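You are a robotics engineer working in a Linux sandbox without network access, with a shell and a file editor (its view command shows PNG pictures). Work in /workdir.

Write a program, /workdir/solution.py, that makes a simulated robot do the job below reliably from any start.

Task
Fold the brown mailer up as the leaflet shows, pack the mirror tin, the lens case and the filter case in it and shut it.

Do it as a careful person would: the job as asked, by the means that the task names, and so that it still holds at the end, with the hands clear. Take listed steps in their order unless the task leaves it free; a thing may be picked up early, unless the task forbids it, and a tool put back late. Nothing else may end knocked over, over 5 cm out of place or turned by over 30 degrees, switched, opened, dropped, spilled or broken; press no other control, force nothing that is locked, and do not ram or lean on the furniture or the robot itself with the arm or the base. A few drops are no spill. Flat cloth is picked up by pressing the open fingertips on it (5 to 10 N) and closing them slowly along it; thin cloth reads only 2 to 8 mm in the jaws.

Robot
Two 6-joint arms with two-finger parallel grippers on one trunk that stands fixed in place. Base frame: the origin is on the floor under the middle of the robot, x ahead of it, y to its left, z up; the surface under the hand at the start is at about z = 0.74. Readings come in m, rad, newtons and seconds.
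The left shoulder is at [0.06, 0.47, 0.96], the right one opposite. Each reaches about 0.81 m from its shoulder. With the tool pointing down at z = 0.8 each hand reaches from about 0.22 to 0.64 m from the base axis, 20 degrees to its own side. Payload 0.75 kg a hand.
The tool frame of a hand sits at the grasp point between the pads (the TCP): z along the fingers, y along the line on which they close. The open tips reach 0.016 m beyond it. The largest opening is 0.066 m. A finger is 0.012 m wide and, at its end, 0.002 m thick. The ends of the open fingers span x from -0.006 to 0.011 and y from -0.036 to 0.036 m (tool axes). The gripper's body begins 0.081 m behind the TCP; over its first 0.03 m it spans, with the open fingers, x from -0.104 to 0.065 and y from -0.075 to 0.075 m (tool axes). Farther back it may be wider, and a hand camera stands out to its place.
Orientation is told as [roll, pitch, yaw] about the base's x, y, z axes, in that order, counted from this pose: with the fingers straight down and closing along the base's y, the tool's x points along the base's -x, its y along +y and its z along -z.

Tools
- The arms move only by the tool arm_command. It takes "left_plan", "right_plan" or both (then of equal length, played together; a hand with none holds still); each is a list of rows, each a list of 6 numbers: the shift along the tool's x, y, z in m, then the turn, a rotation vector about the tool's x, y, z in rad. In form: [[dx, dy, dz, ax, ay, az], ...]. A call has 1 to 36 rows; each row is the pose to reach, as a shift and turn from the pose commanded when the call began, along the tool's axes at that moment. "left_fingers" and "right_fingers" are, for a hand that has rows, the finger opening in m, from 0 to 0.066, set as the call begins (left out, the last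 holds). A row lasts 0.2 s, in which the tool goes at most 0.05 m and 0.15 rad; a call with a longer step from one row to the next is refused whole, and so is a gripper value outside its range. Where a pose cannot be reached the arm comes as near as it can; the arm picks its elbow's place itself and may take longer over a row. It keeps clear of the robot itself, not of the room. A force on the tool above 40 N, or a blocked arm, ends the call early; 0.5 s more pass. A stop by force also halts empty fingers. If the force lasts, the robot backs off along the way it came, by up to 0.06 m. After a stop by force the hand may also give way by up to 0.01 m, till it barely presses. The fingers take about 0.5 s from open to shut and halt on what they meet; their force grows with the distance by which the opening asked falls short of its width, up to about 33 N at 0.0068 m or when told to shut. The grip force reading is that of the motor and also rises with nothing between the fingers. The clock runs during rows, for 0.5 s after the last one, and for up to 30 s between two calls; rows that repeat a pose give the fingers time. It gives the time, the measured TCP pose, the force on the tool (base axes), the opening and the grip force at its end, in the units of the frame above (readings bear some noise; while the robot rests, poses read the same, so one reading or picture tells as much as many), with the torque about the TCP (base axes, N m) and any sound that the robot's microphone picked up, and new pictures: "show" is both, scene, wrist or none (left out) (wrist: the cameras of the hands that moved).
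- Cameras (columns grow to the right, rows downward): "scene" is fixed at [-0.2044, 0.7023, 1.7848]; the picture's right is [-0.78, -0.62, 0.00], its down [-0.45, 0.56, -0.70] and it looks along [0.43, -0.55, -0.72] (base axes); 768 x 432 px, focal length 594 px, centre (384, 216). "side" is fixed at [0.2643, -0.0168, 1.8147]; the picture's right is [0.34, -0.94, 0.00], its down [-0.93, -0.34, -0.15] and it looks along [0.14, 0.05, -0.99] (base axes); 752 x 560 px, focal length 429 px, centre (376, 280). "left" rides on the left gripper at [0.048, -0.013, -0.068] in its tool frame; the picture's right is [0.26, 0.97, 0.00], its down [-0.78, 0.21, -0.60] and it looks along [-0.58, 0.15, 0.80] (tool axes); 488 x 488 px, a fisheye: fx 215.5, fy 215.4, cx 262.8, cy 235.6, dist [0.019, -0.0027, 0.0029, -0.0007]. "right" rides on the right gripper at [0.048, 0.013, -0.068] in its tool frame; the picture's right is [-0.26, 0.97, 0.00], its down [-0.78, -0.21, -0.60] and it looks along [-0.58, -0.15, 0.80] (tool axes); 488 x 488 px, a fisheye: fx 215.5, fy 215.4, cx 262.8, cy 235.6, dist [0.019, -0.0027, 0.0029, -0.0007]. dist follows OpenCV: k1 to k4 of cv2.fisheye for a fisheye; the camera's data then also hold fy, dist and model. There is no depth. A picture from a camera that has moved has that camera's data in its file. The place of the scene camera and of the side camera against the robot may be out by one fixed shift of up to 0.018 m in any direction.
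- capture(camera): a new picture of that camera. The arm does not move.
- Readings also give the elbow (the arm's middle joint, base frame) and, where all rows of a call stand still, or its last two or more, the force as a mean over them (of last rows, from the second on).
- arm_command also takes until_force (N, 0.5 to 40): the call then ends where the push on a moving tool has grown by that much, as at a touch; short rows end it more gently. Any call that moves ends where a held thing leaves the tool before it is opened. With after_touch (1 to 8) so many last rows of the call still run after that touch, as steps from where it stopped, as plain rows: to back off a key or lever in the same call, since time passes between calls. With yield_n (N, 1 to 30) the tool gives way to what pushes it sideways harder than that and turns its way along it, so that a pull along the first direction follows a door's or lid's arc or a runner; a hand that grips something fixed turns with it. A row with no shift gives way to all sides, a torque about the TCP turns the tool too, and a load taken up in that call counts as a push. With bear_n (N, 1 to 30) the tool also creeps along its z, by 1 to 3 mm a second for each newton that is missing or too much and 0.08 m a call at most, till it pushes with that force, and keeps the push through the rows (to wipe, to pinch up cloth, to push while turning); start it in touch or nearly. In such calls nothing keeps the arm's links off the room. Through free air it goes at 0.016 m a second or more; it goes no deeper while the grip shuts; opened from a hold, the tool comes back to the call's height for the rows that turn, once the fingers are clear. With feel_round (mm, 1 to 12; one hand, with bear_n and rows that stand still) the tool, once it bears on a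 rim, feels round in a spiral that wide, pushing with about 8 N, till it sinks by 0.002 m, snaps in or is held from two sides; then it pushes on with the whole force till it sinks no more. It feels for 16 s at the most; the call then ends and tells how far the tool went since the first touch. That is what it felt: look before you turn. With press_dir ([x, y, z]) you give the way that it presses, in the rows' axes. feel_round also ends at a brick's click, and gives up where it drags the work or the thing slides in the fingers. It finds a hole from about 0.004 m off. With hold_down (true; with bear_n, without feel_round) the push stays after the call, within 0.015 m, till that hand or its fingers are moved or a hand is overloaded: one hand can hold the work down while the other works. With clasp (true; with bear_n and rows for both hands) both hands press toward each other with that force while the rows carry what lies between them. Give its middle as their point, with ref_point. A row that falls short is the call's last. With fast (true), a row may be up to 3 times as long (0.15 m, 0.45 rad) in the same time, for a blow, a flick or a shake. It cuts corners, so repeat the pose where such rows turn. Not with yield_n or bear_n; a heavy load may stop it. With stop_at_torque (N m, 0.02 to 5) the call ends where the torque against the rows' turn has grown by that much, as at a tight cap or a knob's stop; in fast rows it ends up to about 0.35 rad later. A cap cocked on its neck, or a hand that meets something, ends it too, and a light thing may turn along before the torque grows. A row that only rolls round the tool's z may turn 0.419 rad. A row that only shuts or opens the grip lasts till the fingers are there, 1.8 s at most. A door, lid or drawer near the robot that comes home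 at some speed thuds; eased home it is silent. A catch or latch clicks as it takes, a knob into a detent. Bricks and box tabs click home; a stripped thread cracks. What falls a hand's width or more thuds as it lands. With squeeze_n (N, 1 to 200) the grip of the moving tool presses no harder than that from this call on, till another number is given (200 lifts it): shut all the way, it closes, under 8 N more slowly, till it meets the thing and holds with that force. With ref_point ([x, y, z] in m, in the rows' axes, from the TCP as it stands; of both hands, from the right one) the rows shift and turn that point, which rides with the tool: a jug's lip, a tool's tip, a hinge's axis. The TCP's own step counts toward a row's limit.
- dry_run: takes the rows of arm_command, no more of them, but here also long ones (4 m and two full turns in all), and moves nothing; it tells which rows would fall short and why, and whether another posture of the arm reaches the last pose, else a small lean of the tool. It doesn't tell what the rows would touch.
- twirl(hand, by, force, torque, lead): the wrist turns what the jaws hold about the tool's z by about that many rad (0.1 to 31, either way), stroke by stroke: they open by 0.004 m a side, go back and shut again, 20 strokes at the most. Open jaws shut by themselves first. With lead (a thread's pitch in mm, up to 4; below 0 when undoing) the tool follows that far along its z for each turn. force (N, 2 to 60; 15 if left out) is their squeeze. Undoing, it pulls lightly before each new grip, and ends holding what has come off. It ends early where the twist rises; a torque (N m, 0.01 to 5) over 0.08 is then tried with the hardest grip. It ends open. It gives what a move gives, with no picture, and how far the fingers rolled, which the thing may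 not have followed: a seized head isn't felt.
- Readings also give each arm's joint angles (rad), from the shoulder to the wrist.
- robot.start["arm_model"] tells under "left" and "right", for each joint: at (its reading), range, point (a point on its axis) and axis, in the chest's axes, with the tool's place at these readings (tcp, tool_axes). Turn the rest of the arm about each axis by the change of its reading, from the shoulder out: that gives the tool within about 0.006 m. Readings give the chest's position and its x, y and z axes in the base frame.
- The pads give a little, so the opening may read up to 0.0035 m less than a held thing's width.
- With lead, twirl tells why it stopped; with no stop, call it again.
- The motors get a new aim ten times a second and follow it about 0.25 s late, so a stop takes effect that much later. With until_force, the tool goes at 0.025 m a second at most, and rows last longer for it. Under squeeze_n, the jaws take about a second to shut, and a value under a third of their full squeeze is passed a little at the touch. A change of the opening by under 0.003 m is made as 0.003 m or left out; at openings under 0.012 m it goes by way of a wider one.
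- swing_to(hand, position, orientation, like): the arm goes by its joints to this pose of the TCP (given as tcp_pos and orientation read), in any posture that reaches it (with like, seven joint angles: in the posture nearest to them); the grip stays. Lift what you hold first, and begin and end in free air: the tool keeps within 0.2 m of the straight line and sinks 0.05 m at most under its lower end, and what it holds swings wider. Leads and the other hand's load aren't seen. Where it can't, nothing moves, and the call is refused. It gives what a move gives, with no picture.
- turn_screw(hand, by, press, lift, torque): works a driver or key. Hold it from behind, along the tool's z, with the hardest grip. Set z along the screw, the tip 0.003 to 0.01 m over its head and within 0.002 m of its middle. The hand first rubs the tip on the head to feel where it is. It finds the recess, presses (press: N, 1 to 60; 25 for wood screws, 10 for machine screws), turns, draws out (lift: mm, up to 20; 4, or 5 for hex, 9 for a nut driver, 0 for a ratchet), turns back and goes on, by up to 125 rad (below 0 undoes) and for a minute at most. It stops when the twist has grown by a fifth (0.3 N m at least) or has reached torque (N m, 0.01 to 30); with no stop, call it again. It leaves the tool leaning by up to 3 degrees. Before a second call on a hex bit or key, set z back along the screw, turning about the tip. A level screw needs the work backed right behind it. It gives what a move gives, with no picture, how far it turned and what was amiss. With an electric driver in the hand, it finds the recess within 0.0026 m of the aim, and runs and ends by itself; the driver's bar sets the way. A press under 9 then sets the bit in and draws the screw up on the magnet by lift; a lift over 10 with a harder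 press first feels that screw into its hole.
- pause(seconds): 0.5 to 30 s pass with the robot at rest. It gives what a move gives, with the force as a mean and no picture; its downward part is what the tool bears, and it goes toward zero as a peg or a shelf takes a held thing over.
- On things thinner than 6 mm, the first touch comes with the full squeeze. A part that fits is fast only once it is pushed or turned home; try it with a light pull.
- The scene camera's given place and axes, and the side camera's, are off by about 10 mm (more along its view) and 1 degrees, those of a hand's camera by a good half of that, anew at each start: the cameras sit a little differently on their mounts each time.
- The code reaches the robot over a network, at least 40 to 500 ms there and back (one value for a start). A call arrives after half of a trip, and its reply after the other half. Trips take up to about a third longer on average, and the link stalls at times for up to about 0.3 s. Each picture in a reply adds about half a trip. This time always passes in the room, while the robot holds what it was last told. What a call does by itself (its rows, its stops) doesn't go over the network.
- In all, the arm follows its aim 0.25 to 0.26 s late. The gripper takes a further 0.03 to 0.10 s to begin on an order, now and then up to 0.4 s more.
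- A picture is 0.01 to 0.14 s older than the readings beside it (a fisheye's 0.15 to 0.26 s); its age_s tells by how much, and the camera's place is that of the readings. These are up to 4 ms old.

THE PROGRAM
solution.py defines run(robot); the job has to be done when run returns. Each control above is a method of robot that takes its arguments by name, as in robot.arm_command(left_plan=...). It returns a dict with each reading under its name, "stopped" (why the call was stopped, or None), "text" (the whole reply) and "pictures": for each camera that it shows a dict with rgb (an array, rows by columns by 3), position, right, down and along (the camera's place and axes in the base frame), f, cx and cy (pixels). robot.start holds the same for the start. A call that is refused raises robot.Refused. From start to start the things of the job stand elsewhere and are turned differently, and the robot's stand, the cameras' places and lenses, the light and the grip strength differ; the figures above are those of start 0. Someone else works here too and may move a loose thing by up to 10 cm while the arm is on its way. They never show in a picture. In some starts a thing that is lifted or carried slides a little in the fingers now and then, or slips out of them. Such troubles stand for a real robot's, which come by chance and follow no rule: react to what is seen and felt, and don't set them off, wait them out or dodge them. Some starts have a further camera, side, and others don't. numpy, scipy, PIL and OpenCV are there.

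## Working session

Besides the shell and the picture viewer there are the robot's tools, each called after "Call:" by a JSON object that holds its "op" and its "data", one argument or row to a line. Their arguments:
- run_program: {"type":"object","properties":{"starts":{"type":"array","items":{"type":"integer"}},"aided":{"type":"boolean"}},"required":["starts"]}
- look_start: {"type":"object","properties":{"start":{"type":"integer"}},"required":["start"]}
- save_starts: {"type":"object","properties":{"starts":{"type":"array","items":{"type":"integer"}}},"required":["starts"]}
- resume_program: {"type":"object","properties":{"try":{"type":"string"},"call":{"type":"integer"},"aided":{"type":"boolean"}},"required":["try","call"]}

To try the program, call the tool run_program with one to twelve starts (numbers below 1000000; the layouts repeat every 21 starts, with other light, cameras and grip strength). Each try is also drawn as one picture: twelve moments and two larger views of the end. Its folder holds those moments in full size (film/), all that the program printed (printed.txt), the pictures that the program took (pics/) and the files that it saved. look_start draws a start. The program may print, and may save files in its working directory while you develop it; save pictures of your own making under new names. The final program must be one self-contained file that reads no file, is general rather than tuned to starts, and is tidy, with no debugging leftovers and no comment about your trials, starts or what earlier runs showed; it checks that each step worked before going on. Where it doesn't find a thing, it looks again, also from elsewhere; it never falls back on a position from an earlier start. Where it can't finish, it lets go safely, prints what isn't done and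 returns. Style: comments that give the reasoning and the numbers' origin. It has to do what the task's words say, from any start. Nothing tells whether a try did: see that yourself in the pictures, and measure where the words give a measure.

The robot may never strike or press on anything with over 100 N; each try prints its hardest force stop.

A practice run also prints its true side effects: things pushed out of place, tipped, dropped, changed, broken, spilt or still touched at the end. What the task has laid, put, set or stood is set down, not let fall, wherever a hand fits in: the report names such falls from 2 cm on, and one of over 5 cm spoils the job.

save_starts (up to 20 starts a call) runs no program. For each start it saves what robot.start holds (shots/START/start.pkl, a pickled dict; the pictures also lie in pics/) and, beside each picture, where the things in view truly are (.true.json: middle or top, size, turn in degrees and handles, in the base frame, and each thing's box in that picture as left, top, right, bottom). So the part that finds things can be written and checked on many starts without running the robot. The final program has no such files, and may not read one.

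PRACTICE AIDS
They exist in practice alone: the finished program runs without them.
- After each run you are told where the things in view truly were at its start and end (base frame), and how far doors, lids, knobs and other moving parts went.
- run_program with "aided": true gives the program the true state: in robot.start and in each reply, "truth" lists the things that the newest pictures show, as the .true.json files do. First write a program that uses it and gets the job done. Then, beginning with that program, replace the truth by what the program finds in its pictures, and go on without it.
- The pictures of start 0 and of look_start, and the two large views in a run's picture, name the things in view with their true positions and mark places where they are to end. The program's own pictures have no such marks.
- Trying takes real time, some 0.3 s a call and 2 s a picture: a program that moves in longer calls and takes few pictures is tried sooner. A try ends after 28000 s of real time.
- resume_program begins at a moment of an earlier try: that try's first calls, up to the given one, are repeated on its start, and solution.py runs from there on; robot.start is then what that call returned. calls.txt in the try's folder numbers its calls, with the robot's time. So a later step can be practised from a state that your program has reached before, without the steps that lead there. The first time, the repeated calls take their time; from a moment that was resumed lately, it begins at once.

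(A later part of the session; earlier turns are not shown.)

```bash
cd /workdir; cat src/a_head.py src/b_arm.py
```

```text
"""Folds a roll-end mailer from its flat blank, packs three things in it and shuts it.

The hands' cameras do all the seeing. The flat blank first serves as a calibration target for both arms; after that a
hinged model of the mailer is fitted to a pair of pictures before and after each step, which tells where the mailer is
and whether the step took. Lengths are in mm, forces in N and angles in degrees; only joint angles and rotation
vectors are in rad.
"""
import re
from contextlib import contextmanager
from functools import partial
from itertools import product

import cv2
import numpy as np
from scipy.optimize import least_squares
from scipy.spatial.transform import Rotation

A = np.array
HANDS = ('left', 'right')
OTHER = {'left': 'right', 'right': 'left'}
UP = A([0., 0., 1.])
TABLE = 740.        # height of the surface under the hands, from the robot's description


class Trouble(Exception):
    """A step cannot go on as planned."""


# ---------------------------------------------------------------------------------------------------------- geometry

def cs(angle):
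    return np.cos(np.radians(angle)), np.sin(np.radians(angle))


def wrap(angle):
    return (angle + 180) % 360 - 180


def heading(v):
    return np.degrees(np.arctan2(v[1], v[0]))


def rot_x(angle):
    c, s = cs(angle)
    return A([[1, 0, 0], [0, c, -s], [0, s, c]])


def rot_y(angle):
    c, s = cs(angle)
    return A([[c, 0, s], [0, 1, 0], [-s, 0, c]])


def rot_z(angle):
    c, s = cs(angle)
    return A([[c, -s, 0], [s, c, 0], [0, 0, 1]])


def rot(vector):
    return cv2.Rodrigues(A(vector, float))[0]


def rot_vector(R):
    return Rotation.from_matrix(R).as_rotvec()


def unit(v):
    return v / np.linalg.norm(v, axis=-1, keepdims=True)


# -------------------------------------------------------------------------------------------------------------- arms

# Shoulders, links and joint ranges as the robot's arm model gives them. The two arms are mirror images.
SHOULDER = {'left': A([60., 470., 960.]), 'right': A([60., -470., 960.])}
MIRROR = {'left': -1., 'right': 1.}
UPPER_ARM, UPPER_ARM_BEND, FOREARM, WRIST_TO_TCP = 305.85, 11.218, 300., 200.
JOINT_LOW = A([-3.054, -1.815, .035, -3.054, -1.83, -3.054])
JOINT_HIGH = A([3.054, 1.2217, 3.1067, 3.054, 2.199, 3.054])
FLANGE = A([[0., 0, 1], [0, 1, 0], [-1, 0, 0]])
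DOWN = np.diag([-1., 1., -1.])      # the tool's axes at roll = pitch = yaw = 0
OPEN = 66.
STIFFNESS = A([160., 250, 250, 100, 150, 100]) * 1000       # N mm of torque for each rad that a joint lags


def chain(hand, q):
    """The TCP's place, the tool's axes, and a point on and the direction of each joint's axis."""
    m, d, shoulder = MIRROR[hand], np.degrees(q), SHOULDER[hand]
    waist = rot_z(m * d[0])
    elbow = shoulder + waist @ rot_y(d[1] + UPPER_ARM_BEND) @ [0, 0, UPPER_ARM]
    forearm = waist @ rot_y(d[1] + d[2] - 90)
    wrist = elbow + forearm[:, 0] * FOREARM
    rolled = forearm @ rot_x(m * d[3])
    flange = rolled @ rot_y(d[4]) @ rot_x(m * d[5])
    return (wrist + flange[:, 0] * WRIST_TO_TCP, flange @ FLANGE, A([shoulder, shoulder, elbow, wrist, wrist, wrist]),
            A([m * UP, waist[:, 1], waist[:, 1], m * forearm[:, 0], rolled[:, 1], m * flange[:, 0]]))


def forward(hand, q):
    return chain(hand, q)[:2]


def jacobian(hand, q, back=0.):
    """How each joint moves the point that lies so far behind the TCP."""
    p, R, points, axes = chain(hand, q)
    return np.cross(axes, p - back * R[:, 2] - points).T


def inverse(hand, p, R):
    """Joint angles with the elbow up and the wrist bent down, or None out of reach."""
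    m, d = MIRROR[hand], p - R[:, 2] * WRIST_TO_TCP - SHOULDER[hand]
    span = np.linalg.norm(d)
    if span > UPPER_ARM + FOREARM:
        return None
    rise = np.arctan2(d[2], np.hypot(d[0], d[1]))
    at_shoulder = np.arccos((UPPER_ARM ** 2 + span ** 2 - FOREARM ** 2) / (2 * UPPER_ARM * span))
    at_wrist = np.arccos((FOREARM ** 2 + span ** 2 - UPPER_ARM ** 2) / (2 * FOREARM * span))
    lean, pitch = np.pi / 2 - rise - at_shoulder - np.radians(UPPER_ARM_BEND), at_wrist - rise
    M = (rot_z(heading(d)) @ rot_y(np.degrees(pitch))).T @ R @ FLANGE.T
    return A([m * np.radians(heading(d)), lean, pitch - lean + np.pi / 2, m * np.arctan2(M[1, 0], -M[2, 0]),
              np.arccos(np.clip(M[0, 0], -1, 1)), m * np.arctan2(M[0, 1], M[0, 2])])


def feasible(hand, poses):
    """All within reach, with room to the joints' ends and away from the straight wrist and the straight elbow."""
    angles = [inverse(hand, *pose[:2]) for pose in poses]
    return all(q is not None and q[4] > .28 and q[2] > .35 and np.all((q > JOINT_LOW + .1) & (q < JOINT_HIGH - .1))
               for q in angles)


class Arm:
    """What is known about one arm."""

    def __init__(self, hand):
        self.hand = hand
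        self.offsets = np.zeros(6)      # true joint angles less their readings
        self.mount = np.zeros(6)        # the camera's shift and turn from its told place on the hand
        self.droop = np.zeros(6)        # the part of each joint's lag that is learnt in free air
        self.command = None             # the pose last commanded, from which the next rows count
        self.goal = None                # the true pose last aimed at
        self.push = np.zeros(3)         # the force last asked of the fingertips
        self.sure = False               # whether the commanded pose is known exactly

    def slack(self, q):
        """Middle and half width of each joint's lag. Both grow with the joint's lever on the hand's weight."""
        lever = jacobian(self.hand, q, back=130)[2] / 1000
        middle = A([0, 0, .33, 0, 0, 0]) - A([0, 3., 0, 6.5, 5.3, 0]) * lever
        return self.droop + np.radians(middle), np.radians([.17, .3 + 1.8 * abs(lever[1]), .45, .25, .27, .25])


class Rig:
    """Moves the true fingertips along waypoints (place, axes[, push]).

    The joints are soft and have friction, so each commanded joint leads by its slack in the way that it is going,
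    and by the give that makes the wanted push.
    """

    def __init__(self, robot):
        self.robot, self.last = robot, robot.start
        self.arms = {hand: Arm(hand) for hand in HANDS}
        self.clicks = 0
        self.effort = 1.        # scales all pushes

    def call(self, name, **arguments):
        try:
            self.last = getattr(self.robot, name)(**arguments)
        except self.robot.Refused as refusal:
            raise Trouble(f'the robot refused a move ({refusal})')
        self.clicks += bool(re.search(r'heard:.*click', self.last['text']))
        return self.last

    def joints(self, hand):
        return np.delete(A(self.last[hand + '_joint angles']), 2)       # the third reading is no joint

    def pose(self, hand):
        return forward(hand, self.joints(hand) + self.arms[hand].offsets)

    def opening(self, hand):
        return self.last[hand + '_grip_width'] * 1000

    def take_over(self, hand):
        """Makes the next move start from where the hand has got to."""
        self.arms[hand].goal, self.arms[hand].push = self.pose(hand), np.zeros(3)

    def swing(self, hand, pose):
        """Goes to a pose by the robot's own planner; from there on the commanded pose is known exactly."""
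        arm = self.arms[hand]
        q = inverse(hand, *pose[:2]) - arm.offsets
        p, R = forward(hand, q)
        self.call('swing_to', hand=hand, position=(p / 1000).tolist(), like=np.insert(q, 2, 0).tolist(),
                  orientation=Rotation.from_matrix(R @ DOWN).as_euler('xyz').tolist())
        arm.command, arm.goal, arm.push, arm.sure = (p, R), pose[:2], np.zeros(3), True

    def legs(self, hand, waypoints, step, turn, travel):
        """For each waypoint, the true joint angles as a function of 0..1, and the number of rows that it needs."""
        def solve(p, R):
            q = inverse(hand, p, R)
            if q is None:
                raise Trouble(f'a pose is out of the {hand} reach')
            return q

        def leg(p0, R0, p1, R1):
            q0, q1, turning = solve(p0, R0), solve(p1, R1), rot_vector(R0.T @ R1)

            def wrist_by_joints(u):
                q = q0 + (q1 - q0) * u
                for _ in range(4):
                    q[:3] += np.linalg.solve(jacobian(hand, q)[:, :3], p0 + (p1 - p0) * u - forward(hand, q)[0])
                return q

            return wrist_by_joints if travel else lambda u: solve(p0 + (p1 - p0) * u, R0 @ rot(turning * u))

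        poses = [self.arms[hand].goal] + [w[:2] for w in waypoints]
        out = []
        for a, b in zip(poses, poses[1:]):
            path = leg(*a, *b)
            shift, angle = np.sum(strides([forward(hand, path(u)) for u in np.linspace(0, 1, 5)]), 0)
            out.append((path, max(1, int(np.ceil(max(shift / step, np.degrees(angle) / turn) - 1e-6)))))
        return out

    def commands(self, hand, waypoints, legs, counts):
        """The joint angles to command, row by row, beginning with the present command."""
        arm, q = self.arms[hand], self.joints(hand)
        rows = [inverse(hand, *arm.command)]
        middle, half = arm.slack(q)
        way = np.clip((rows[0] + middle - q) / half, -1, 1)
        for waypoint, (path, _), count in zip(waypoints, legs, counts):
            before, arm.push = arm.push, waypoint[2] if len(waypoint) > 2 else np.zeros(3)
            for u in np.arange(1, count + 1) / count:
                aim_q = path(u) - arm.offsets
                way = np.clip(way + (aim_q - q) / np.radians(.06), -1, 1)       # turns over within the readings' step
                q = aim_q
                middle, half = arm.slack(q)
                give = jacobian(hand, q).T @ (before + (arm.push - before) * u) * self.effort / STIFFNESS
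                rows.append(q - middle + half * way + give)
        arm.goal = waypoints[-1][:2]
        return rows, way

    def move(self, plans, fingers=None, step=20., turn=7., hold=0, travel=False, **options):
        """plans: a waypoint or a list of them for each hand. step and turn bound a row of 0.2 s; hold adds rows at rest.

        travel goes through free air at nearly the top speed, and turns the wrist by its joints, so that they neither
        pass their ends nor straighten.
        """
        plans = {hand: plan if isinstance(plan, list) else [plan] for hand, plan in plans.items()}
        if travel:
            step, turn = 45., 8.
        legs = {hand: self.legs(hand, plan, step, turn, travel) for hand, plan in plans.items()}
        counts = np.max([[count for _, count in legs[hand]] for hand in plans], 0)
        angles, ways, rows = {}, {}, {hand: [] for hand in plans}
        for hand in plans:
            angles[hand], ways[hand] = self.commands(hand, plans[hand], legs[hand], counts)
        steps = np.max([strides([forward(hand, q) for q in angles[hand]]) for hand in plans], 0)
        for i, (shift, angle) in enumerate(steps):
            parts = max(1, int(np.ceil(max(shift / 47, angle / .142))))     # a row may have 50 mm and 0.15 rad
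            for hand in plans:
                a, b = angles[hand][i:i + 2]
                rows[hand] += [forward(hand, a + (b - a) * (k + 1) / parts) for k in range(parts)]
        for hand, width in (fingers or {}).items():
            options[hand + '_fingers'] = float(width) / 1000
        self.play({hand: poses + poses[-1:] * hold for hand, poses in rows.items()}, options)
        if travel:
            for hand in plans:
                arm = self.arms[hand]
                error = self.joints(hand) + arm.offsets - inverse(hand, *arm.goal)
                arm.droop += .35 * np.clip(error, -.01, .01) * (abs(ways[hand]) > .99)

    def play(self, rows, options):
        """Sends the poses in calls of 36 rows at most."""
        while any(rows.values()):
            total = len(next(iter(rows.values())))
            count = min(36, total)
            arguments = {key: value for key, value in options.items() if key != 'show' or count == total}
            for hand, poses in rows.items():
                p0, R0 = self.arms[hand].command
                arguments[hand + '_plan'] = [np.r_[R0.T @ (p - p0) / 1000, rot_vector(R0.T @ R)].tolist()
                                             for p, R in poses[:count]]
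            reply = self.call('arm_command', **arguments)
            stopped = reply['stopped'] or ('a row fell short' if 'out of reach' in reply['text'] else None)
            if not stopped:
                for hand, poses in rows.items():
                    self.arms[hand].command, rows[hand] = poses[count - 1], poses[count:]
                continue
            # After a stop the rows of both arms count from where they stand, less most of their sag.
            rows = {hand: rows.get(hand, [arm.command] * total) for hand, arm in self.arms.items()}
            for hand, arm in self.arms.items():
                q = self.joints(hand)
                arm.command, arm.sure = forward(hand, q - .7 * arm.slack(q)[0]), False
            if 'held thing' not in stopped:
                self.effort *= .9 if 'force' in stopped else 1
                raise Trouble('a hand met too much force' if 'force' in stopped else 'a hand did not get to its place')
            # Card that brushes past both pads counts as a lost load too. So the move goes on; its step checks later.
            row = re.search(r'row (\d+)', stopped)
            for hand, arm in self.arms.items():
                rest = rows[hand][min(int(row.group(1)) if row else count, count) - 1:]
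                (p0, R0), (p1, R1) = arm.command, rest[0]
                rows[hand] = [(p0 + (p1 - p0) * u, R0 @ rot(rot_vector(R0.T @ R1) * u)) for u in (1 / 3, 2 / 3)] + rest

    def back_off(self, hand):
        """Lets go, and leaves along the fingers and then toward the hand's own side."""
        self.take_over(hand)
        here = self.arms[hand].goal
        p, R = backed(here, 65)
        self.move({hand: here}, {hand: OPEN}, hold=3, squeeze_n=200)
        self.move({hand: [(p, R), (p + [0, -70 * MIRROR[hand], 30], R)]}, step=15)


def strides(poses):
    """Shift and turn from each pose to the next."""
    return A([(np.linalg.norm(b[0] - a[0]), np.linalg.norm(rot_vector(a[1].T @ b[1])))
              for a, b in zip(poses, poses[1:])])


def aim(azimuth, elevation, roll=0.):
    """Tool axes with the wrist toward that azimuth and so high over the table. At roll 0 the fisheye is beneath."""
    (ca, sa), (ce, se) = cs(azimuth), cs(elevation)
    x, z = A([se * ca, se * sa, -ce]), -A([ce * ca, ce * sa, se])
    return np.column_stack([x, np.cross(z, x), z]) @ rot_z(roll)


class Side:
    """One hand in a frame on the table: x toward that hand's own side, y toward the lid, z up from the table.

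    The mailer is symmetric, so one set of waypoints serves both hands.
    """

    def __init__(self, rig, hand, place):
        self.rig, self.hand = rig, hand
        self.anchor(place)

    def anchor(self, place):
        self.origin = A([place['x'], place['y'], TABLE])
        self.axes = rot_z(place['yaw']) @ np.diag([MIRROR[self.hand], 1, 1])

    def tip(self, p, R, off=0., push=(0., 0., 0.)):
        """The waypoint that puts a fingertip's middle at p; off is how far that tip lies along the tool's y."""
        tcp = A(p, float) - R @ [3.6, off, 16]
        return self.origin + self.axes @ tcp, self.axes @ R @ np.diag([1, MIRROR[self.hand], 1]), self.axes @ push

    def where(self, off=0.):
        p, R = self.rig.pose(self.hand)
        return self.axes.T @ (p + R @ [3.6, off * MIRROR[self.hand], 16] - self.origin)

    def go(self, plan, fingers=None, **options):
        self.rig.move({self.hand: plan}, None if fingers is None else {self.hand: fingers}, **options)


def backed(waypoint, back, up=0.):
    """The same pose drawn back along the fingers, and lifted."""
    return waypoint[0] - waypoint[1][:, 2] * back + UP * up, waypoint[1]
```

```bash
cd /workdir; cat src/f_move.py; cat src/z_exp1.py src/z_dev.py; cat lg.py; ls runs/059_start13; tail -5 runs/059_start13/calls.txt; wc runs/059_start13/printed.txt
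```

```text
# ------------------------------------------------------------------------------------------------ dragging, carrying

def spot(x, y, yaw=-90.):
    """A place on the table; at a yaw of -90 the lid points away from the robot."""
    return dict(x=x, y=y, yaw=yaw)


STAND = 180.        # the plate of the robot's stand ends here, a hand's height over the table
MIDDLE, SWEEP = A([0, 35]), 232.        # the flat blank's middle, and how far its corners lie from there
# The fingertips drag by small panels: a large one rubs on the table at its far corners, and the pad would slip first.
HANDLES = both_halves([(30, -85), (113, -76), (185, 0), (125, 0), (113, 76), (104, 165), (40, 230)])


def pivot(place):
    return on_table(place, MIDDLE)


def about(middle, yaw):
    return spot(*on_table(spot(*middle, yaw), -MIDDLE), wrap(yaw))


def way_to(goal, mailer):
    middles = np.linspace(pivot(mailer), pivot(goal), 7)
    yaws = mailer['yaw'] + np.linspace(0, wrap(goal['yaw'] - mailer['yaw']), 7)
    return [about(*place) for place in zip(middles, yaws)]


def dragging_pushes(path):
    """Down and ahead: the friction on the table, about 0.45, would else lift a hand that pulls toward its shoulder."""
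    way = np.c_[np.gradient(path, axis=0), np.zeros(len(path))]
    return 8 * (.45 * way / (np.linalg.norm(way, axis=1, keepdims=True) + 1) - UP)


def stroke(rig, hand, paths, height):
    """Waypoints for shut fingertips that press on something so high and drag it along the first path in reach."""
    for path, slope, azimuth in product(paths, (56, 72, 46), (0, 15, -60)):
        frames, R = [Side(rig, hand, spot(*p)) for p in path], aim(azimuth, slope)
        first, last = ([frame.tip([0, 0, height + z], R) for z in (67, 13, 2)] for frame in (frames[0], frames[-1]))
        pressed = [(*frame.tip([0, 0, height + 2], R)[:2], push) for frame, push in zip(frames, dragging_pushes(path))]
        plan = first + [(*first[-1][:2], -8 * UP)] * 2 + pressed + pressed[-1:] + last[::-1]
        if feasible(hand, plan):
            return plan
    raise Trouble('what is to be dragged lies out of reach')


def drag(goal, handles, F, G, mailer):
    """Each hand presses on a panel that lies flat, and together they slide and turn the mailer to the goal."""
    places = way_to(goal, mailer)
    middles = A([pivot(place) for place in places])
    paths = [A([on_table(place, handle) for place in places]) for handle in handles]
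    plans = {}
    for hand in HANDS:
        def fault(path):
            """Best is a panel far out on the hand's own side that stays clear of the table's near edge."""
            return (MIRROR[hand] * (path - middles)[:, 1]).max() + 3 * max(0, 285 - path[:, 0].min())

        plans[hand] = stroke(F.rig, hand, sorted(paths, key=fault)[:len(paths) // 4 + 1], CARD)
    F.rig.move({hand: plans[hand][0] for hand in HANDS}, dict.fromkeys(HANDS, 0), travel=True)
    F.rig.move({hand: plans[hand][1:] for hand in HANDS}, step=15)
    return goal


def draw_nearer(rig, hand, thing):
    """Drags a thing toward the middle of a hand's range: leaning, this reaches 0.1 m farther than from above."""
    path = thing[:2] + np.outer(np.linspace(0, 70, 5), unit(A([380, -380 * MIRROR[hand]]) - thing[:2]))
    over, *plan = stroke(rig, hand, [path], THING_HEIGHT)
    rig.move({hand: backed(over, 0, 50)}, {hand: 0}, travel=True)
    rig.move({hand: [over] + plan}, step=15)
    return A([*path[-1], thing[2]])


LOW, HIGH = 28., 74.        # a carried thing's foot passes over the other things, and over the mailer's walls
# The wings come down from 76 mm outward, deepest toward the front. There the round tin leaves them room of itself.
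PACKING_END = {'mirror tin': 76., 'lens case': 71., 'filter case': 71.}


class Grip:
    """A way to hold a thing across its width: the wrist leans back along it, and the fingers sit behind its middle."""
    HEIGHT = 5.     # of the fingertips over the thing's foot

    def __init__(self, name, lean=0., behind=0.):
        self.name, self.R, self.behind = name, rot_x(lean) @ aim(0, 90, -90), behind
        self.width = THINGS[name][1]

    def pose(self, side, x, y, z):
        """The waypoint that puts the middle of the thing's foot there, its length along y."""
        return side.tip([x, y - self.behind, z + self.HEIGHT], self.R)

    def frame(self, rig, hand, thing):
        """The frame on the thing in which the hand reaches this grip with the least strain on its wrist, or None."""
        length, width, disc = THINGS[self.name][:3]
        frames = [Side(rig, hand, spot(*thing[:2], thing[2] - 90 + turn))
                  for turn in range(0, 360, 15 if disc else 90 if length == width else 180)]
        frames = [frame for frame in frames if feasible(hand, [self.pose(frame, 0, 0, z) for z in (0, 50, 110)])]

        def strain(frame):
            p, R, _ = self.pose(frame, 0, 0, 0)
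            q, rail = inverse(hand, p, R), p[0] - 90 * R[0, 2] - 75 * abs(R[0, 1]) - 32 * abs(R[0, 0])
            return abs(q[3]) + abs(q[4] - 1.3) + .3 * abs(q[5]) + max(0, STAND + 15 - rail) / 5
        return min(frames, key=strain, default=None)

    def check(self, side):
        """The pads give by up to 3.5 mm; a thing that is caught askew reads wider."""
        if not -5 < side.rig.opening(side.hand) - self.width < 3:
            raise Trouble(f'the {self.name} is not in the fingers')

    def set_down(self, side):
        """On the table, at the frame's origin. Empty fingers may be over the thing, so they do not come down."""
        side.go(self.pose(side, 0, 0, LOW), travel=True)
        if side.rig.opening(side.hand) > 10:
            side.go(self.pose(side, 0, 0, 0), step=12, hold=1)
            side.go(self.pose(side, 0, 0, 0), OPEN, hold=2)
        side.go(self.pose(side, 0, 0, 100), OPEN, step=35)


def push_to_end(name, thing, F, G, mailer):
    """A shut hand pushes a packed thing toward the nearer side wall."""
    x, y = thing[0] * MIRROR[F.hand], thing[1] + 5      # the leaning finger meets the top edge 5 mm before its tip
    way, width = np.sign(x), THINGS[name][1]
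    # There a shut finger's back stands 7 mm off the hand's middle. It is turned to lie flat on the thing's side.
    start, end, R = x - way * (width / 2 + 19), way * (PACKING_END[name] - width - 7), rot_z(-11 * way) @ Grip(name, 27).R
    F.go([F.tip([170, -20, 110], R), F.tip([start, y - 12, 90], R)], 0, travel=True)
    F.go(F.tip([start, y, 30], R))
    F.go([F.tip([start, y, 9], R), F.tip([end, y, 9], R)], step=8, hold=2)
    F.go([F.tip([end - way * 12, y, 14], R), F.tip([0, y - 12, 90], R), F.tip([170, -20, 120], R)], step=25)
    return {}
_call=Rig.call
def call(self,name,**k):
    try: r=_call(self,name,**k)
    except Trouble as t: note('REFUSED',t); raise
    Dev.calls+=1; absorb(r)
    fr=[f for f in traceback.extract_stack() if f.name not in('call','play','move','go','<module>','wrapper','pictures','pictures_from')][-1]
    Dev.log.append(dict(n=Dev.calls,where='%s:%d'%(fr.name,fr.lineno),t=r['time_s'],stopped=r['stopped'],heard=re.findall(r'heard:.*',r['text']),
        **{h:dict(q=self.joints(h),off=self.arms[h].offsets,goal=self.arms[h].goal,push=self.arms[h].push,F=r[h+'_wrist_force'],M=r[h+'_torque'],w=self.opening(h),moved=h+'_plan' in k) for h in HANDS},truth=true_mailer()))
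    if r['stopped'] or 'out of reach' in r['text']: note('  STOP',Dev.calls,Dev.log[-1]['where'],str(r['stopped'] or re.findall('.*out of reach.*',r['text']))[:130])
    if any('click' not in h for h in Dev.log[-1]['heard']): note('  HEARD',Dev.calls,Dev.log[-1]['where'],Dev.log[-1]['heard'])
    return r
Rig.call=call
def film(rig):
    if Dev.T:
        for cam in ('scene','side'):
            try: absorb(rig.robot.capture(camera=cam)); Dev.calls+=1
            except rig.robot.Refused: pass
def checkpoint(job):
    pickle.dump(dict(arms={h:a.__dict__ for h,a in job.rig.arms.items()},job={k:v for k,v in job.__dict__.items() if k not in('rig','sightings')},T=Dev.T,calls=Dev.calls,stage=Dev.stage),open('state_%03d.pkl'%Dev.calls,'wb'))
    pickle.dump(Dev.log,open('trace.pkl','wb'))
_follow=follow_mailer
def follow_mailer(views,*a):
    r=_follow(views,*a); Dev.views+=views; Dev.shares.append(round(float(r[1]),2)); return r
_best=Plan.best
def best(s,sc):
    r=_best(s,sc); Dev.score=r[3]; return r
Plan.best=best
_look=Job.look
def look(self,changes):
    Dev.fresh=set(); Dev.views=[]; Dev.shares=[]; before=dict(self.mailer)
    try: _look(self,changes)
    finally:
        film(self.rig); t,m=true_mailer(),self.mailer; keep('look',Dev.views,before=before,changes=changes,fit=m,step=Dev.tag); checkpoint(self)
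        Dev.shares=[s for s in Dev.shares if s<.93]; err=' '.join('%s%+.0f'%(SHORT[n],m[n]-t[n]) for n in HINGES if abs(m[n]-t[n])>4 and NAMES[n] in Dev.fresh) if t else ''
        note(Dev.calls,'%.0fs'%self.rig.last['time_s'],Dev.tag,brief(t or m),'|',' '.join('%.0f'%wrap(m[k]-t[k]) for k in PLACE) if t else '',err,*Dev.shares)
Job.look=look
_attempt=Job.attempt
def attempt(self,step,hand):
    Dev.tag=getattr(step,'func',step).__name__+' '+hand[0]
    def logged(*a):
        try: return step(*a)
        except Trouble as t: note('  TROUBLE',Dev.calls,t,[f.name for f in traceback.extract_tb(t.__traceback__)][1:4]); raise
    _attempt(self,logged,hand)
Job.attempt=attempt
_find=find_thing
def find_thing(name,views,allowed,packed=False):
    r=_find(name,views,allowed,packed)
    if not packed:
        if len(views)==1: keep('hover',views,name=name)
        note('  %s%d'%(name[:4],len(views)),None if r is None else (r-true_thing(name)*[1,1,0 if not Dev.T else 1]).round().tolist(),'%.2f'%Dev.score)
    elif name=='mirror tin': keep('inside',views)
    return r
_calibrate=calibrate
def calibrate(arms,mounts,sightings,places):
    r=_calibrate(arms,mounts,sightings,places); Dev.cal='%d %.1f %.1f'%(len(sightings),np.median(r[1]),r[1].max()); return r
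_survey=Job.survey
def survey(self,views=()):
    V=_survey(self,views); keep('survey',V); Dev.tag='survey '+Dev.cal; return V
Job.survey=survey
_inside=Job.look_inside
def look_inside(self):
    _inside(self); m=true_mailer(); checkpoint(self)
    note('  inside',{n[:4]:p.round().tolist() for n,p in self.packed.items()},[(n[:4],*(rot_z(-m['yaw'])@(A(Dev.T[n]['centre'])*1e3-[m['x'],m['y'],740])).round().tolist(),round(wrap(Dev.T[n]['yaw']-m['yaw']))) for n in self.packed] if m else '')
Job.look_inside=look_inside
def run(robot):
    job=Job(robot); absorb(robot.start)
    if RESUME:
        d=pickle.load(open(RESUME[int(os.getcwd().split('start')[-1])],'rb'))
        for h in HANDS: job.rig.arms[h].__dict__.update(d['arms'][h])
        job.__dict__.update(d['job']); Dev.T=d['T']; Dev.calls=d['calls']; Dev.stage=d['stage']
    try:
        for Dev.stage in range(Dev.stage,len(STAGES)): STAGES[Dev.stage][1](job)
        print('done',job.rig.last['time_s'])
    except Trouble as t: print('STOPPED',t,STAGES[Dev.stage][0],Dev.calls)
    finally: pickle.dump(Dev.log,open('trace.pkl','wb'))
# ---- development only
import pickle, time, traceback, os
np.set_printoptions(precision=2, suppress=True, linewidth=200)
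NAMES={'front':'front wall','back':'back wall','lid':'lid','tuck':'tuck flap'}
for _h in HANDS:
    for _a,_b in (('front ear','front ear'),('back ear','back ear'),('wing','lid wing'),('outer','outer wall'),('top','wall top'),('inner','inner wall')): NAMES[f'{_h} {_a}']=f'{_h} {_b}'
SHORT={n:''.join(w[0] for w in n.split()) for n in HINGES}
class Dev:
    T={}; calls=0; n=0; log=[]; fresh=set(); tag=''; views=[]; shares=[]; stage=0; score=0
def note(*a):
    with open('log.txt','a') as f: print(*a,file=f)
def absorb(r):
    t=r.get('truth')
    if t is None: return
    for x in (t['things'] if isinstance(t,dict) else t):
        n=x['name'].replace('brown mailer ',''); Dev.T[n]=x; Dev.fresh.add(n)
def true_mailer():
    if 'brown mailer' not in Dev.T: return None
    m=Dev.T['brown mailer']; s=flat_mailer(m['centre'][0]*1e3,m['centre'][1]*1e3,m['yaw'])
    for n,t in NAMES.items():
        if t in Dev.T: s[n]=float(Dev.T[t]['now'])
    return s
def true_thing(name):
    t=Dev.T.get(name); return A([t['centre'][0]*1e3,t['centre'][1]*1e3,t['yaw']]) if t else np.zeros(3)
def brief(s,stale=False): return '%.0f %.0f %.0f '%(s['x'],s['y'],s['yaw'])+' '.join('%s%.0f%s'%(SHORT[n],s[n],'?' if stale and NAMES[n] not in Dev.fresh else '') for n in HINGES if abs(s[n])>2.5)
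def freeze(v): return dict(hand=v.arm.hand,lens=v.lens,q=v.q,opening=v.opening,offsets=v.arm.offsets,mount=v.arm.mount)
def thaw(d,arm=None):
    if arm is None: arm=Arm(d['hand']); arm.offsets,arm.mount=d['offsets'],d['mount']
    h=d['hand']; return View(arm,{'pictures':{h:d['lens']},h+'_joint angles':np.insert(d['q'],2,0),h+'_grip_width':d['opening']/1e3})
def keep(kind,views,**k):
    pickle.dump(dict(views=[freeze(v) for v in views],T=dict(Dev.T),fresh=set(Dev.fresh),truth=true_mailer(),call=Dev.calls,**k),open('%s_%03d.pkl'%(kind,Dev.calls),'wb'))
import sys,re
# compact log: only changed hinges are shown
def show(run,a=0,b=9999):
    print('==',run); prev={}
    for l in open(f'runs/{run}/log.txt'):
        l=l.rstrip(); m=re.match(r'(\d+) (\d+s) (.*?) (-?\d+ -?\d+ -?\d+) ((?:[a-z]+-?\d+ ?)*) ?\| ?(.*)',l)
        if m:
            n=int(m[1]); cur=dict(re.findall(r'([a-z]+)(-?\d+)',m[5]))
            ch=' '.join(k+cur.get(k,'0') for k in {**prev,**cur} if abs(int(cur.get(k,0))-int(prev.get(k,0)))>2); prev={k:(cur.get(k,0) if abs(int(cur.get(k,0))-int(prev.get(k,0)))>2 else prev.get(k,0)) for k in {**prev,**cur}}
            l='%s %s %s %s|%s'%(m[1],m[3],m[4],ch,re.sub(r'^-?\d+ -?\d+ -?\d+','',m[6]).replace(' 0.',' .'))
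        else: n=show.n
        show.n=n
        if a<=n<=b: print(l.replace('.0,',',').replace('.0]',']').replace(', ',',').replace("'",''))
for x in sys.argv[1:]:
    p=x.split(':'); show.n=0; show(p[0],*map(int,p[1:]))
calls.txt
film
film.png
hover_022.pkl
hover_035.pkl
log.txt
look_021.pkl
look_034.pkl
look_047.pkl
look_052.pkl
look_057.pkl
look_062.pkl
look_067.pkl
look_072.pkl
look_077.pkl
pics
printed.txt
solution.py
state_021.pkl
state_034.pkl
state_047.pkl
state_052.pkl
state_057.pkl
state_062.pkl
state_067.pkl
state_072.pkl
state_077.pkl
survey_018.pkl
trace.pkl
89 201.8 s arm_command
90 204.5 s arm_command
91 208.2 s arm_command
92 211.7 s arm_command
93 215.4 s arm_command
0 0 0 runs/059_start13/printed.txt
```

```bash
cd /workdir; python3 lg.py 059_start13 059_start17; ls -la --time-style=full-iso runs/059_start13 runs/059_start13/pics | tail -60; free -m
```

```text
== 059_start13
  lens18 [0,0,90] 0.54
  filt18 [0,-5,180] 0.26
  mirr18 [-3,-2,-133] 0.73
21 survey 12 0.8 1.3 395 6 80 |
  lens1 [-2,0,90] 0.82
34 park l 395 6 80 |
  mirr1 [-3,-2,-133] 0.69
47 park l 395 6 80 |
52 drag r 384 -26 45 |
57 drag r 359 -37 8 |
62 drag r 345 -33 -26 |
67 drag r 327 -21 -55 |
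72 drag r 326 -6 -83 |
77 drag r 319 0 -88 |
  lens16 [-2,-3,179] 0.59
== 059_start17
  lens18 [6,3,-92] 0.65
  filt18 [7,4,1] 0.50
  mirr18 [3,2,-45] 0.70
21 survey 12 0.9 2.0 390 69 101 |
  filt1 [9,4,1] 0.71
34 park l 390 69 101 |
  mirr1 [3,0,-45] 0.71
  TROUBLE 38 the mirror tin is not in the fingers [park,__enter__,carrying]
45 park l 390 69 101 |
  mirr1 [3,-1,-62] 0.61
  mirr1 [3,1,-62] 0.70
  STOP 56 set_down:932 [left hand out of reach,approached as far as the arm can: row 2 (row 2: joint 6 at its end (1 is at the shoulder); short by 0.03
  TROUBLE 56 a hand did not get to its place [park,set_down,go]
  STOP 58 back_off:303 [left hand out of reach,approached as far as the arm can: row 6 (row 6: joint 6 at its end (1 is at the shoulder); short by 0.01
-rw-r--r-- 1 agent agent    196 1970-01-01 00:00:00.000000000 +0000 078_scene.json
-rw-r--r-- 1 agent agent 558655 1970-01-01 00:00:00.000000000 +0000 078_scene.png
-rw-r--r-- 1 agent agent    198 1970-01-01 00:00:00.000000000 +0000 079_side.json
-rw-r--r-- 1 agent agent 519283 1970-01-01 00:00:00.000000000 +0000 079_side.png
-rw-r--r-- 1 agent agent    275 1970-01-01 00:00:00.000000000 +0000 083_left.json
-rw-r--r-- 1 agent agent 263280 1970-01-01 00:00:00.000000000 +0000 083_left.png
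-rw-r--r-- 1 agent agent    273 1970-01-01 00:00:00.000000000 +0000 083_right.json
-rw-r--r-- 1 agent agent 313314 1970-01-01 00:00:00.000000000 +0000 083_right.png
-rw-r--r-- 1 agent agent    196 1970-01-01 00:00:00.000000000 +0000 084_scene.json
-rw-r--r-- 1 agent agent 561330 1970-01-01 00:00:00.000000000 +0000 084_scene.png
-rw-r--r-- 1 agent agent    199 1970-01-01 00:00:00.000000000 +0000 085_side.json
-rw-r--r-- 1 agent agent 516079 1970-01-01 00:00:00.000000000 +0000 085_side.png
-rw-r--r-- 1 agent agent    271 1970-01-01 00:00:00.000000000 +0000 088_left.json
-rw-r--r-- 1 agent agent 262299 1970-01-01 00:00:00.000000000 +0000 088_left.png
-rw-r--r-- 1 agent agent    272 1970-01-01 00:00:00.000000000 +0000 088_right.json
-rw-r--r-- 1 agent agent 311379 1970-01-01 00:00:00.000000000 +0000 088_right.png
-rw-r--r-- 1 agent agent    196 1970-01-01 00:00:00.000000000 +0000 090_scene.json
-rw-r--r-- 1 agent agent 561207 1970-01-01 00:00:00.000000000 +0000 090_scene.png
-rw-r--r-- 1 agent agent    199 1970-01-01 00:00:00.000000000 +0000 091_side.json
-rw-r--r-- 1 agent agent 522345 1970-01-01 00:00:00.000000000 +0000 091_side.png
-rw-r--r-- 1 agent agent    274 1970-01-01 00:00:00.000000000 +0000 094_left.json
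-rw-r--r-- 1 agent agent 267161 1970-01-01 00:00:00.000000000 +0000 094_left.png
-rw-r--r-- 1 agent agent    274 1970-01-01 00:00:00.000000000 +0000 094_right.json
-rw-r--r-- 1 agent agent 313861 1970-01-01 00:00:00.000000000 +0000 094_right.png
-rw-r--r-- 1 agent agent    196 1970-01-01 00:00:00.000000000 +0000 095_scene.json
-rw-r--r-- 1 agent agent 561794 1970-01-01 00:00:00.000000000 +0000 095_scene.png
-rw-r--r-- 1 agent agent    199 1970-01-01 00:00:00.000000000 +0000 096_side.json
-rw-r--r-- 1 agent agent 522991 1970-01-01 00:00:00.000000000 +0000 096_side.png
-rw-r--r-- 1 agent agent    273 1970-01-01 00:00:00.000000000 +0000 097_left.json
-rw-r--r-- 1 agent agent 254152 1970-01-01 00:00:00.000000000 +0000 097_left.png
-rw-r--r-- 1 agent agent    272 1970-01-01 00:00:00.000000000 +0000 097_right.json
-rw-r--r-- 1 agent agent 313535 1970-01-01 00:00:00.000000000 +0000 097_right.png
-rw-r--r-- 1 agent agent    276 1970-01-01 00:00:00.000000000 +0000 098_left.json
-rw-r--r-- 1 agent agent 261269 1970-01-01 00:00:00.000000000 +0000 098_left.png
-rw-r--r-- 1 agent agent    275 1970-01-01 00:00:00.000000000 +0000 098_right.json
-rw-r--r-- 1 agent agent 313449 1970-01-01 00:00:00.000000000 +0000 098_right.png
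-rw-r--r-- 1 agent agent    276 1970-01-01 00:00:00.000000000 +0000 099_left.json
-rw-r--r-- 1 agent agent 262208 1970-01-01 00:00:00.000000000 +0000 099_left.png
-rw-r--r-- 1 agent agent    270 1970-01-01 00:00:00.000000000 +0000 100_left.json
-rw-r--r-- 1 agent agent 266731 1970-01-01 00:00:00.000000000 +0000 100_left.png
-rw-r--r-- 1 agent agent    274 1970-01-01 00:00:00.000000000 +0000 102_left.json
-rw-r--r-- 1 agent agent 271966 1970-01-01 00:00:00.000000000 +0000 102_left.png
-rw-r--r-- 1 agent agent    275 1970-01-01 00:00:00.000000000 +0000 103_left.json
-rw-r--r-- 1 agent agent 258083 1970-01-01 00:00:00.000000000 +0000 103_left.png
-rw-r--r-- 1 agent agent    273 1970-01-01 00:00:00.000000000 +0000 104_left.json
-rw-r--r-- 1 agent agent 259044 1970-01-01 00:00:00.000000000 +0000 104_left.png
-rw-r--r-- 1 agent agent    278 1970-01-01 00:00:00.000000000 +0000 106_left.json
-rw-r--r-- 1 agent agent 240886 1970-01-01 00:00:00.000000000 +0000 106_left.png
-rw-r--r-- 1 agent agent    275 1970-01-01 00:00:00.000000000 +0000 108_right.json
-rw-r--r-- 1 agent agent 311594 1970-01-01 00:00:00.000000000 +0000 108_right.png
-rw-r--r-- 1 agent agent    275 1970-01-01 00:00:00.000000000 +0000 109_right.json
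-rw-r--r-- 1 agent agent 312193 1970-01-01 00:00:00.000000000 +0000 109_right.png
-rw-r--r-- 1 agent agent    275 1970-01-01 00:00:00.000000000 +0000 111_right.json
-rw-r--r-- 1 agent agent 316363 1970-01-01 00:00:00.000000000 +0000 111_right.png
-rw-r--r-- 1 agent agent    276 1970-01-01 00:00:00.000000000 +0000 112_right.json
-rw-r--r-- 1 agent agent 313702 1970-01-01 00:00:00.000000000 +0000 112_right.png
-rw-r--r-- 1 agent agent    275 1970-01-01 00:00:00.000000000 +0000 113_right.json
-rw-r--r-- 1 agent agent 304398 1970-01-01 00:00:00.000000000 +0000 113_right.png
-rw-r--r-- 1 agent agent    276 1970-01-01 00:00:00.000000000 +0000 114_right.json
-rw-r--r-- 1 agent agent 302890 1970-01-01 00:00:00.000000000 +0000 114_right.png
               total        used        free      shared  buff/cache   available
Mem:            3984         381        3117          13         720        3603
Swap:              0           0           0
```

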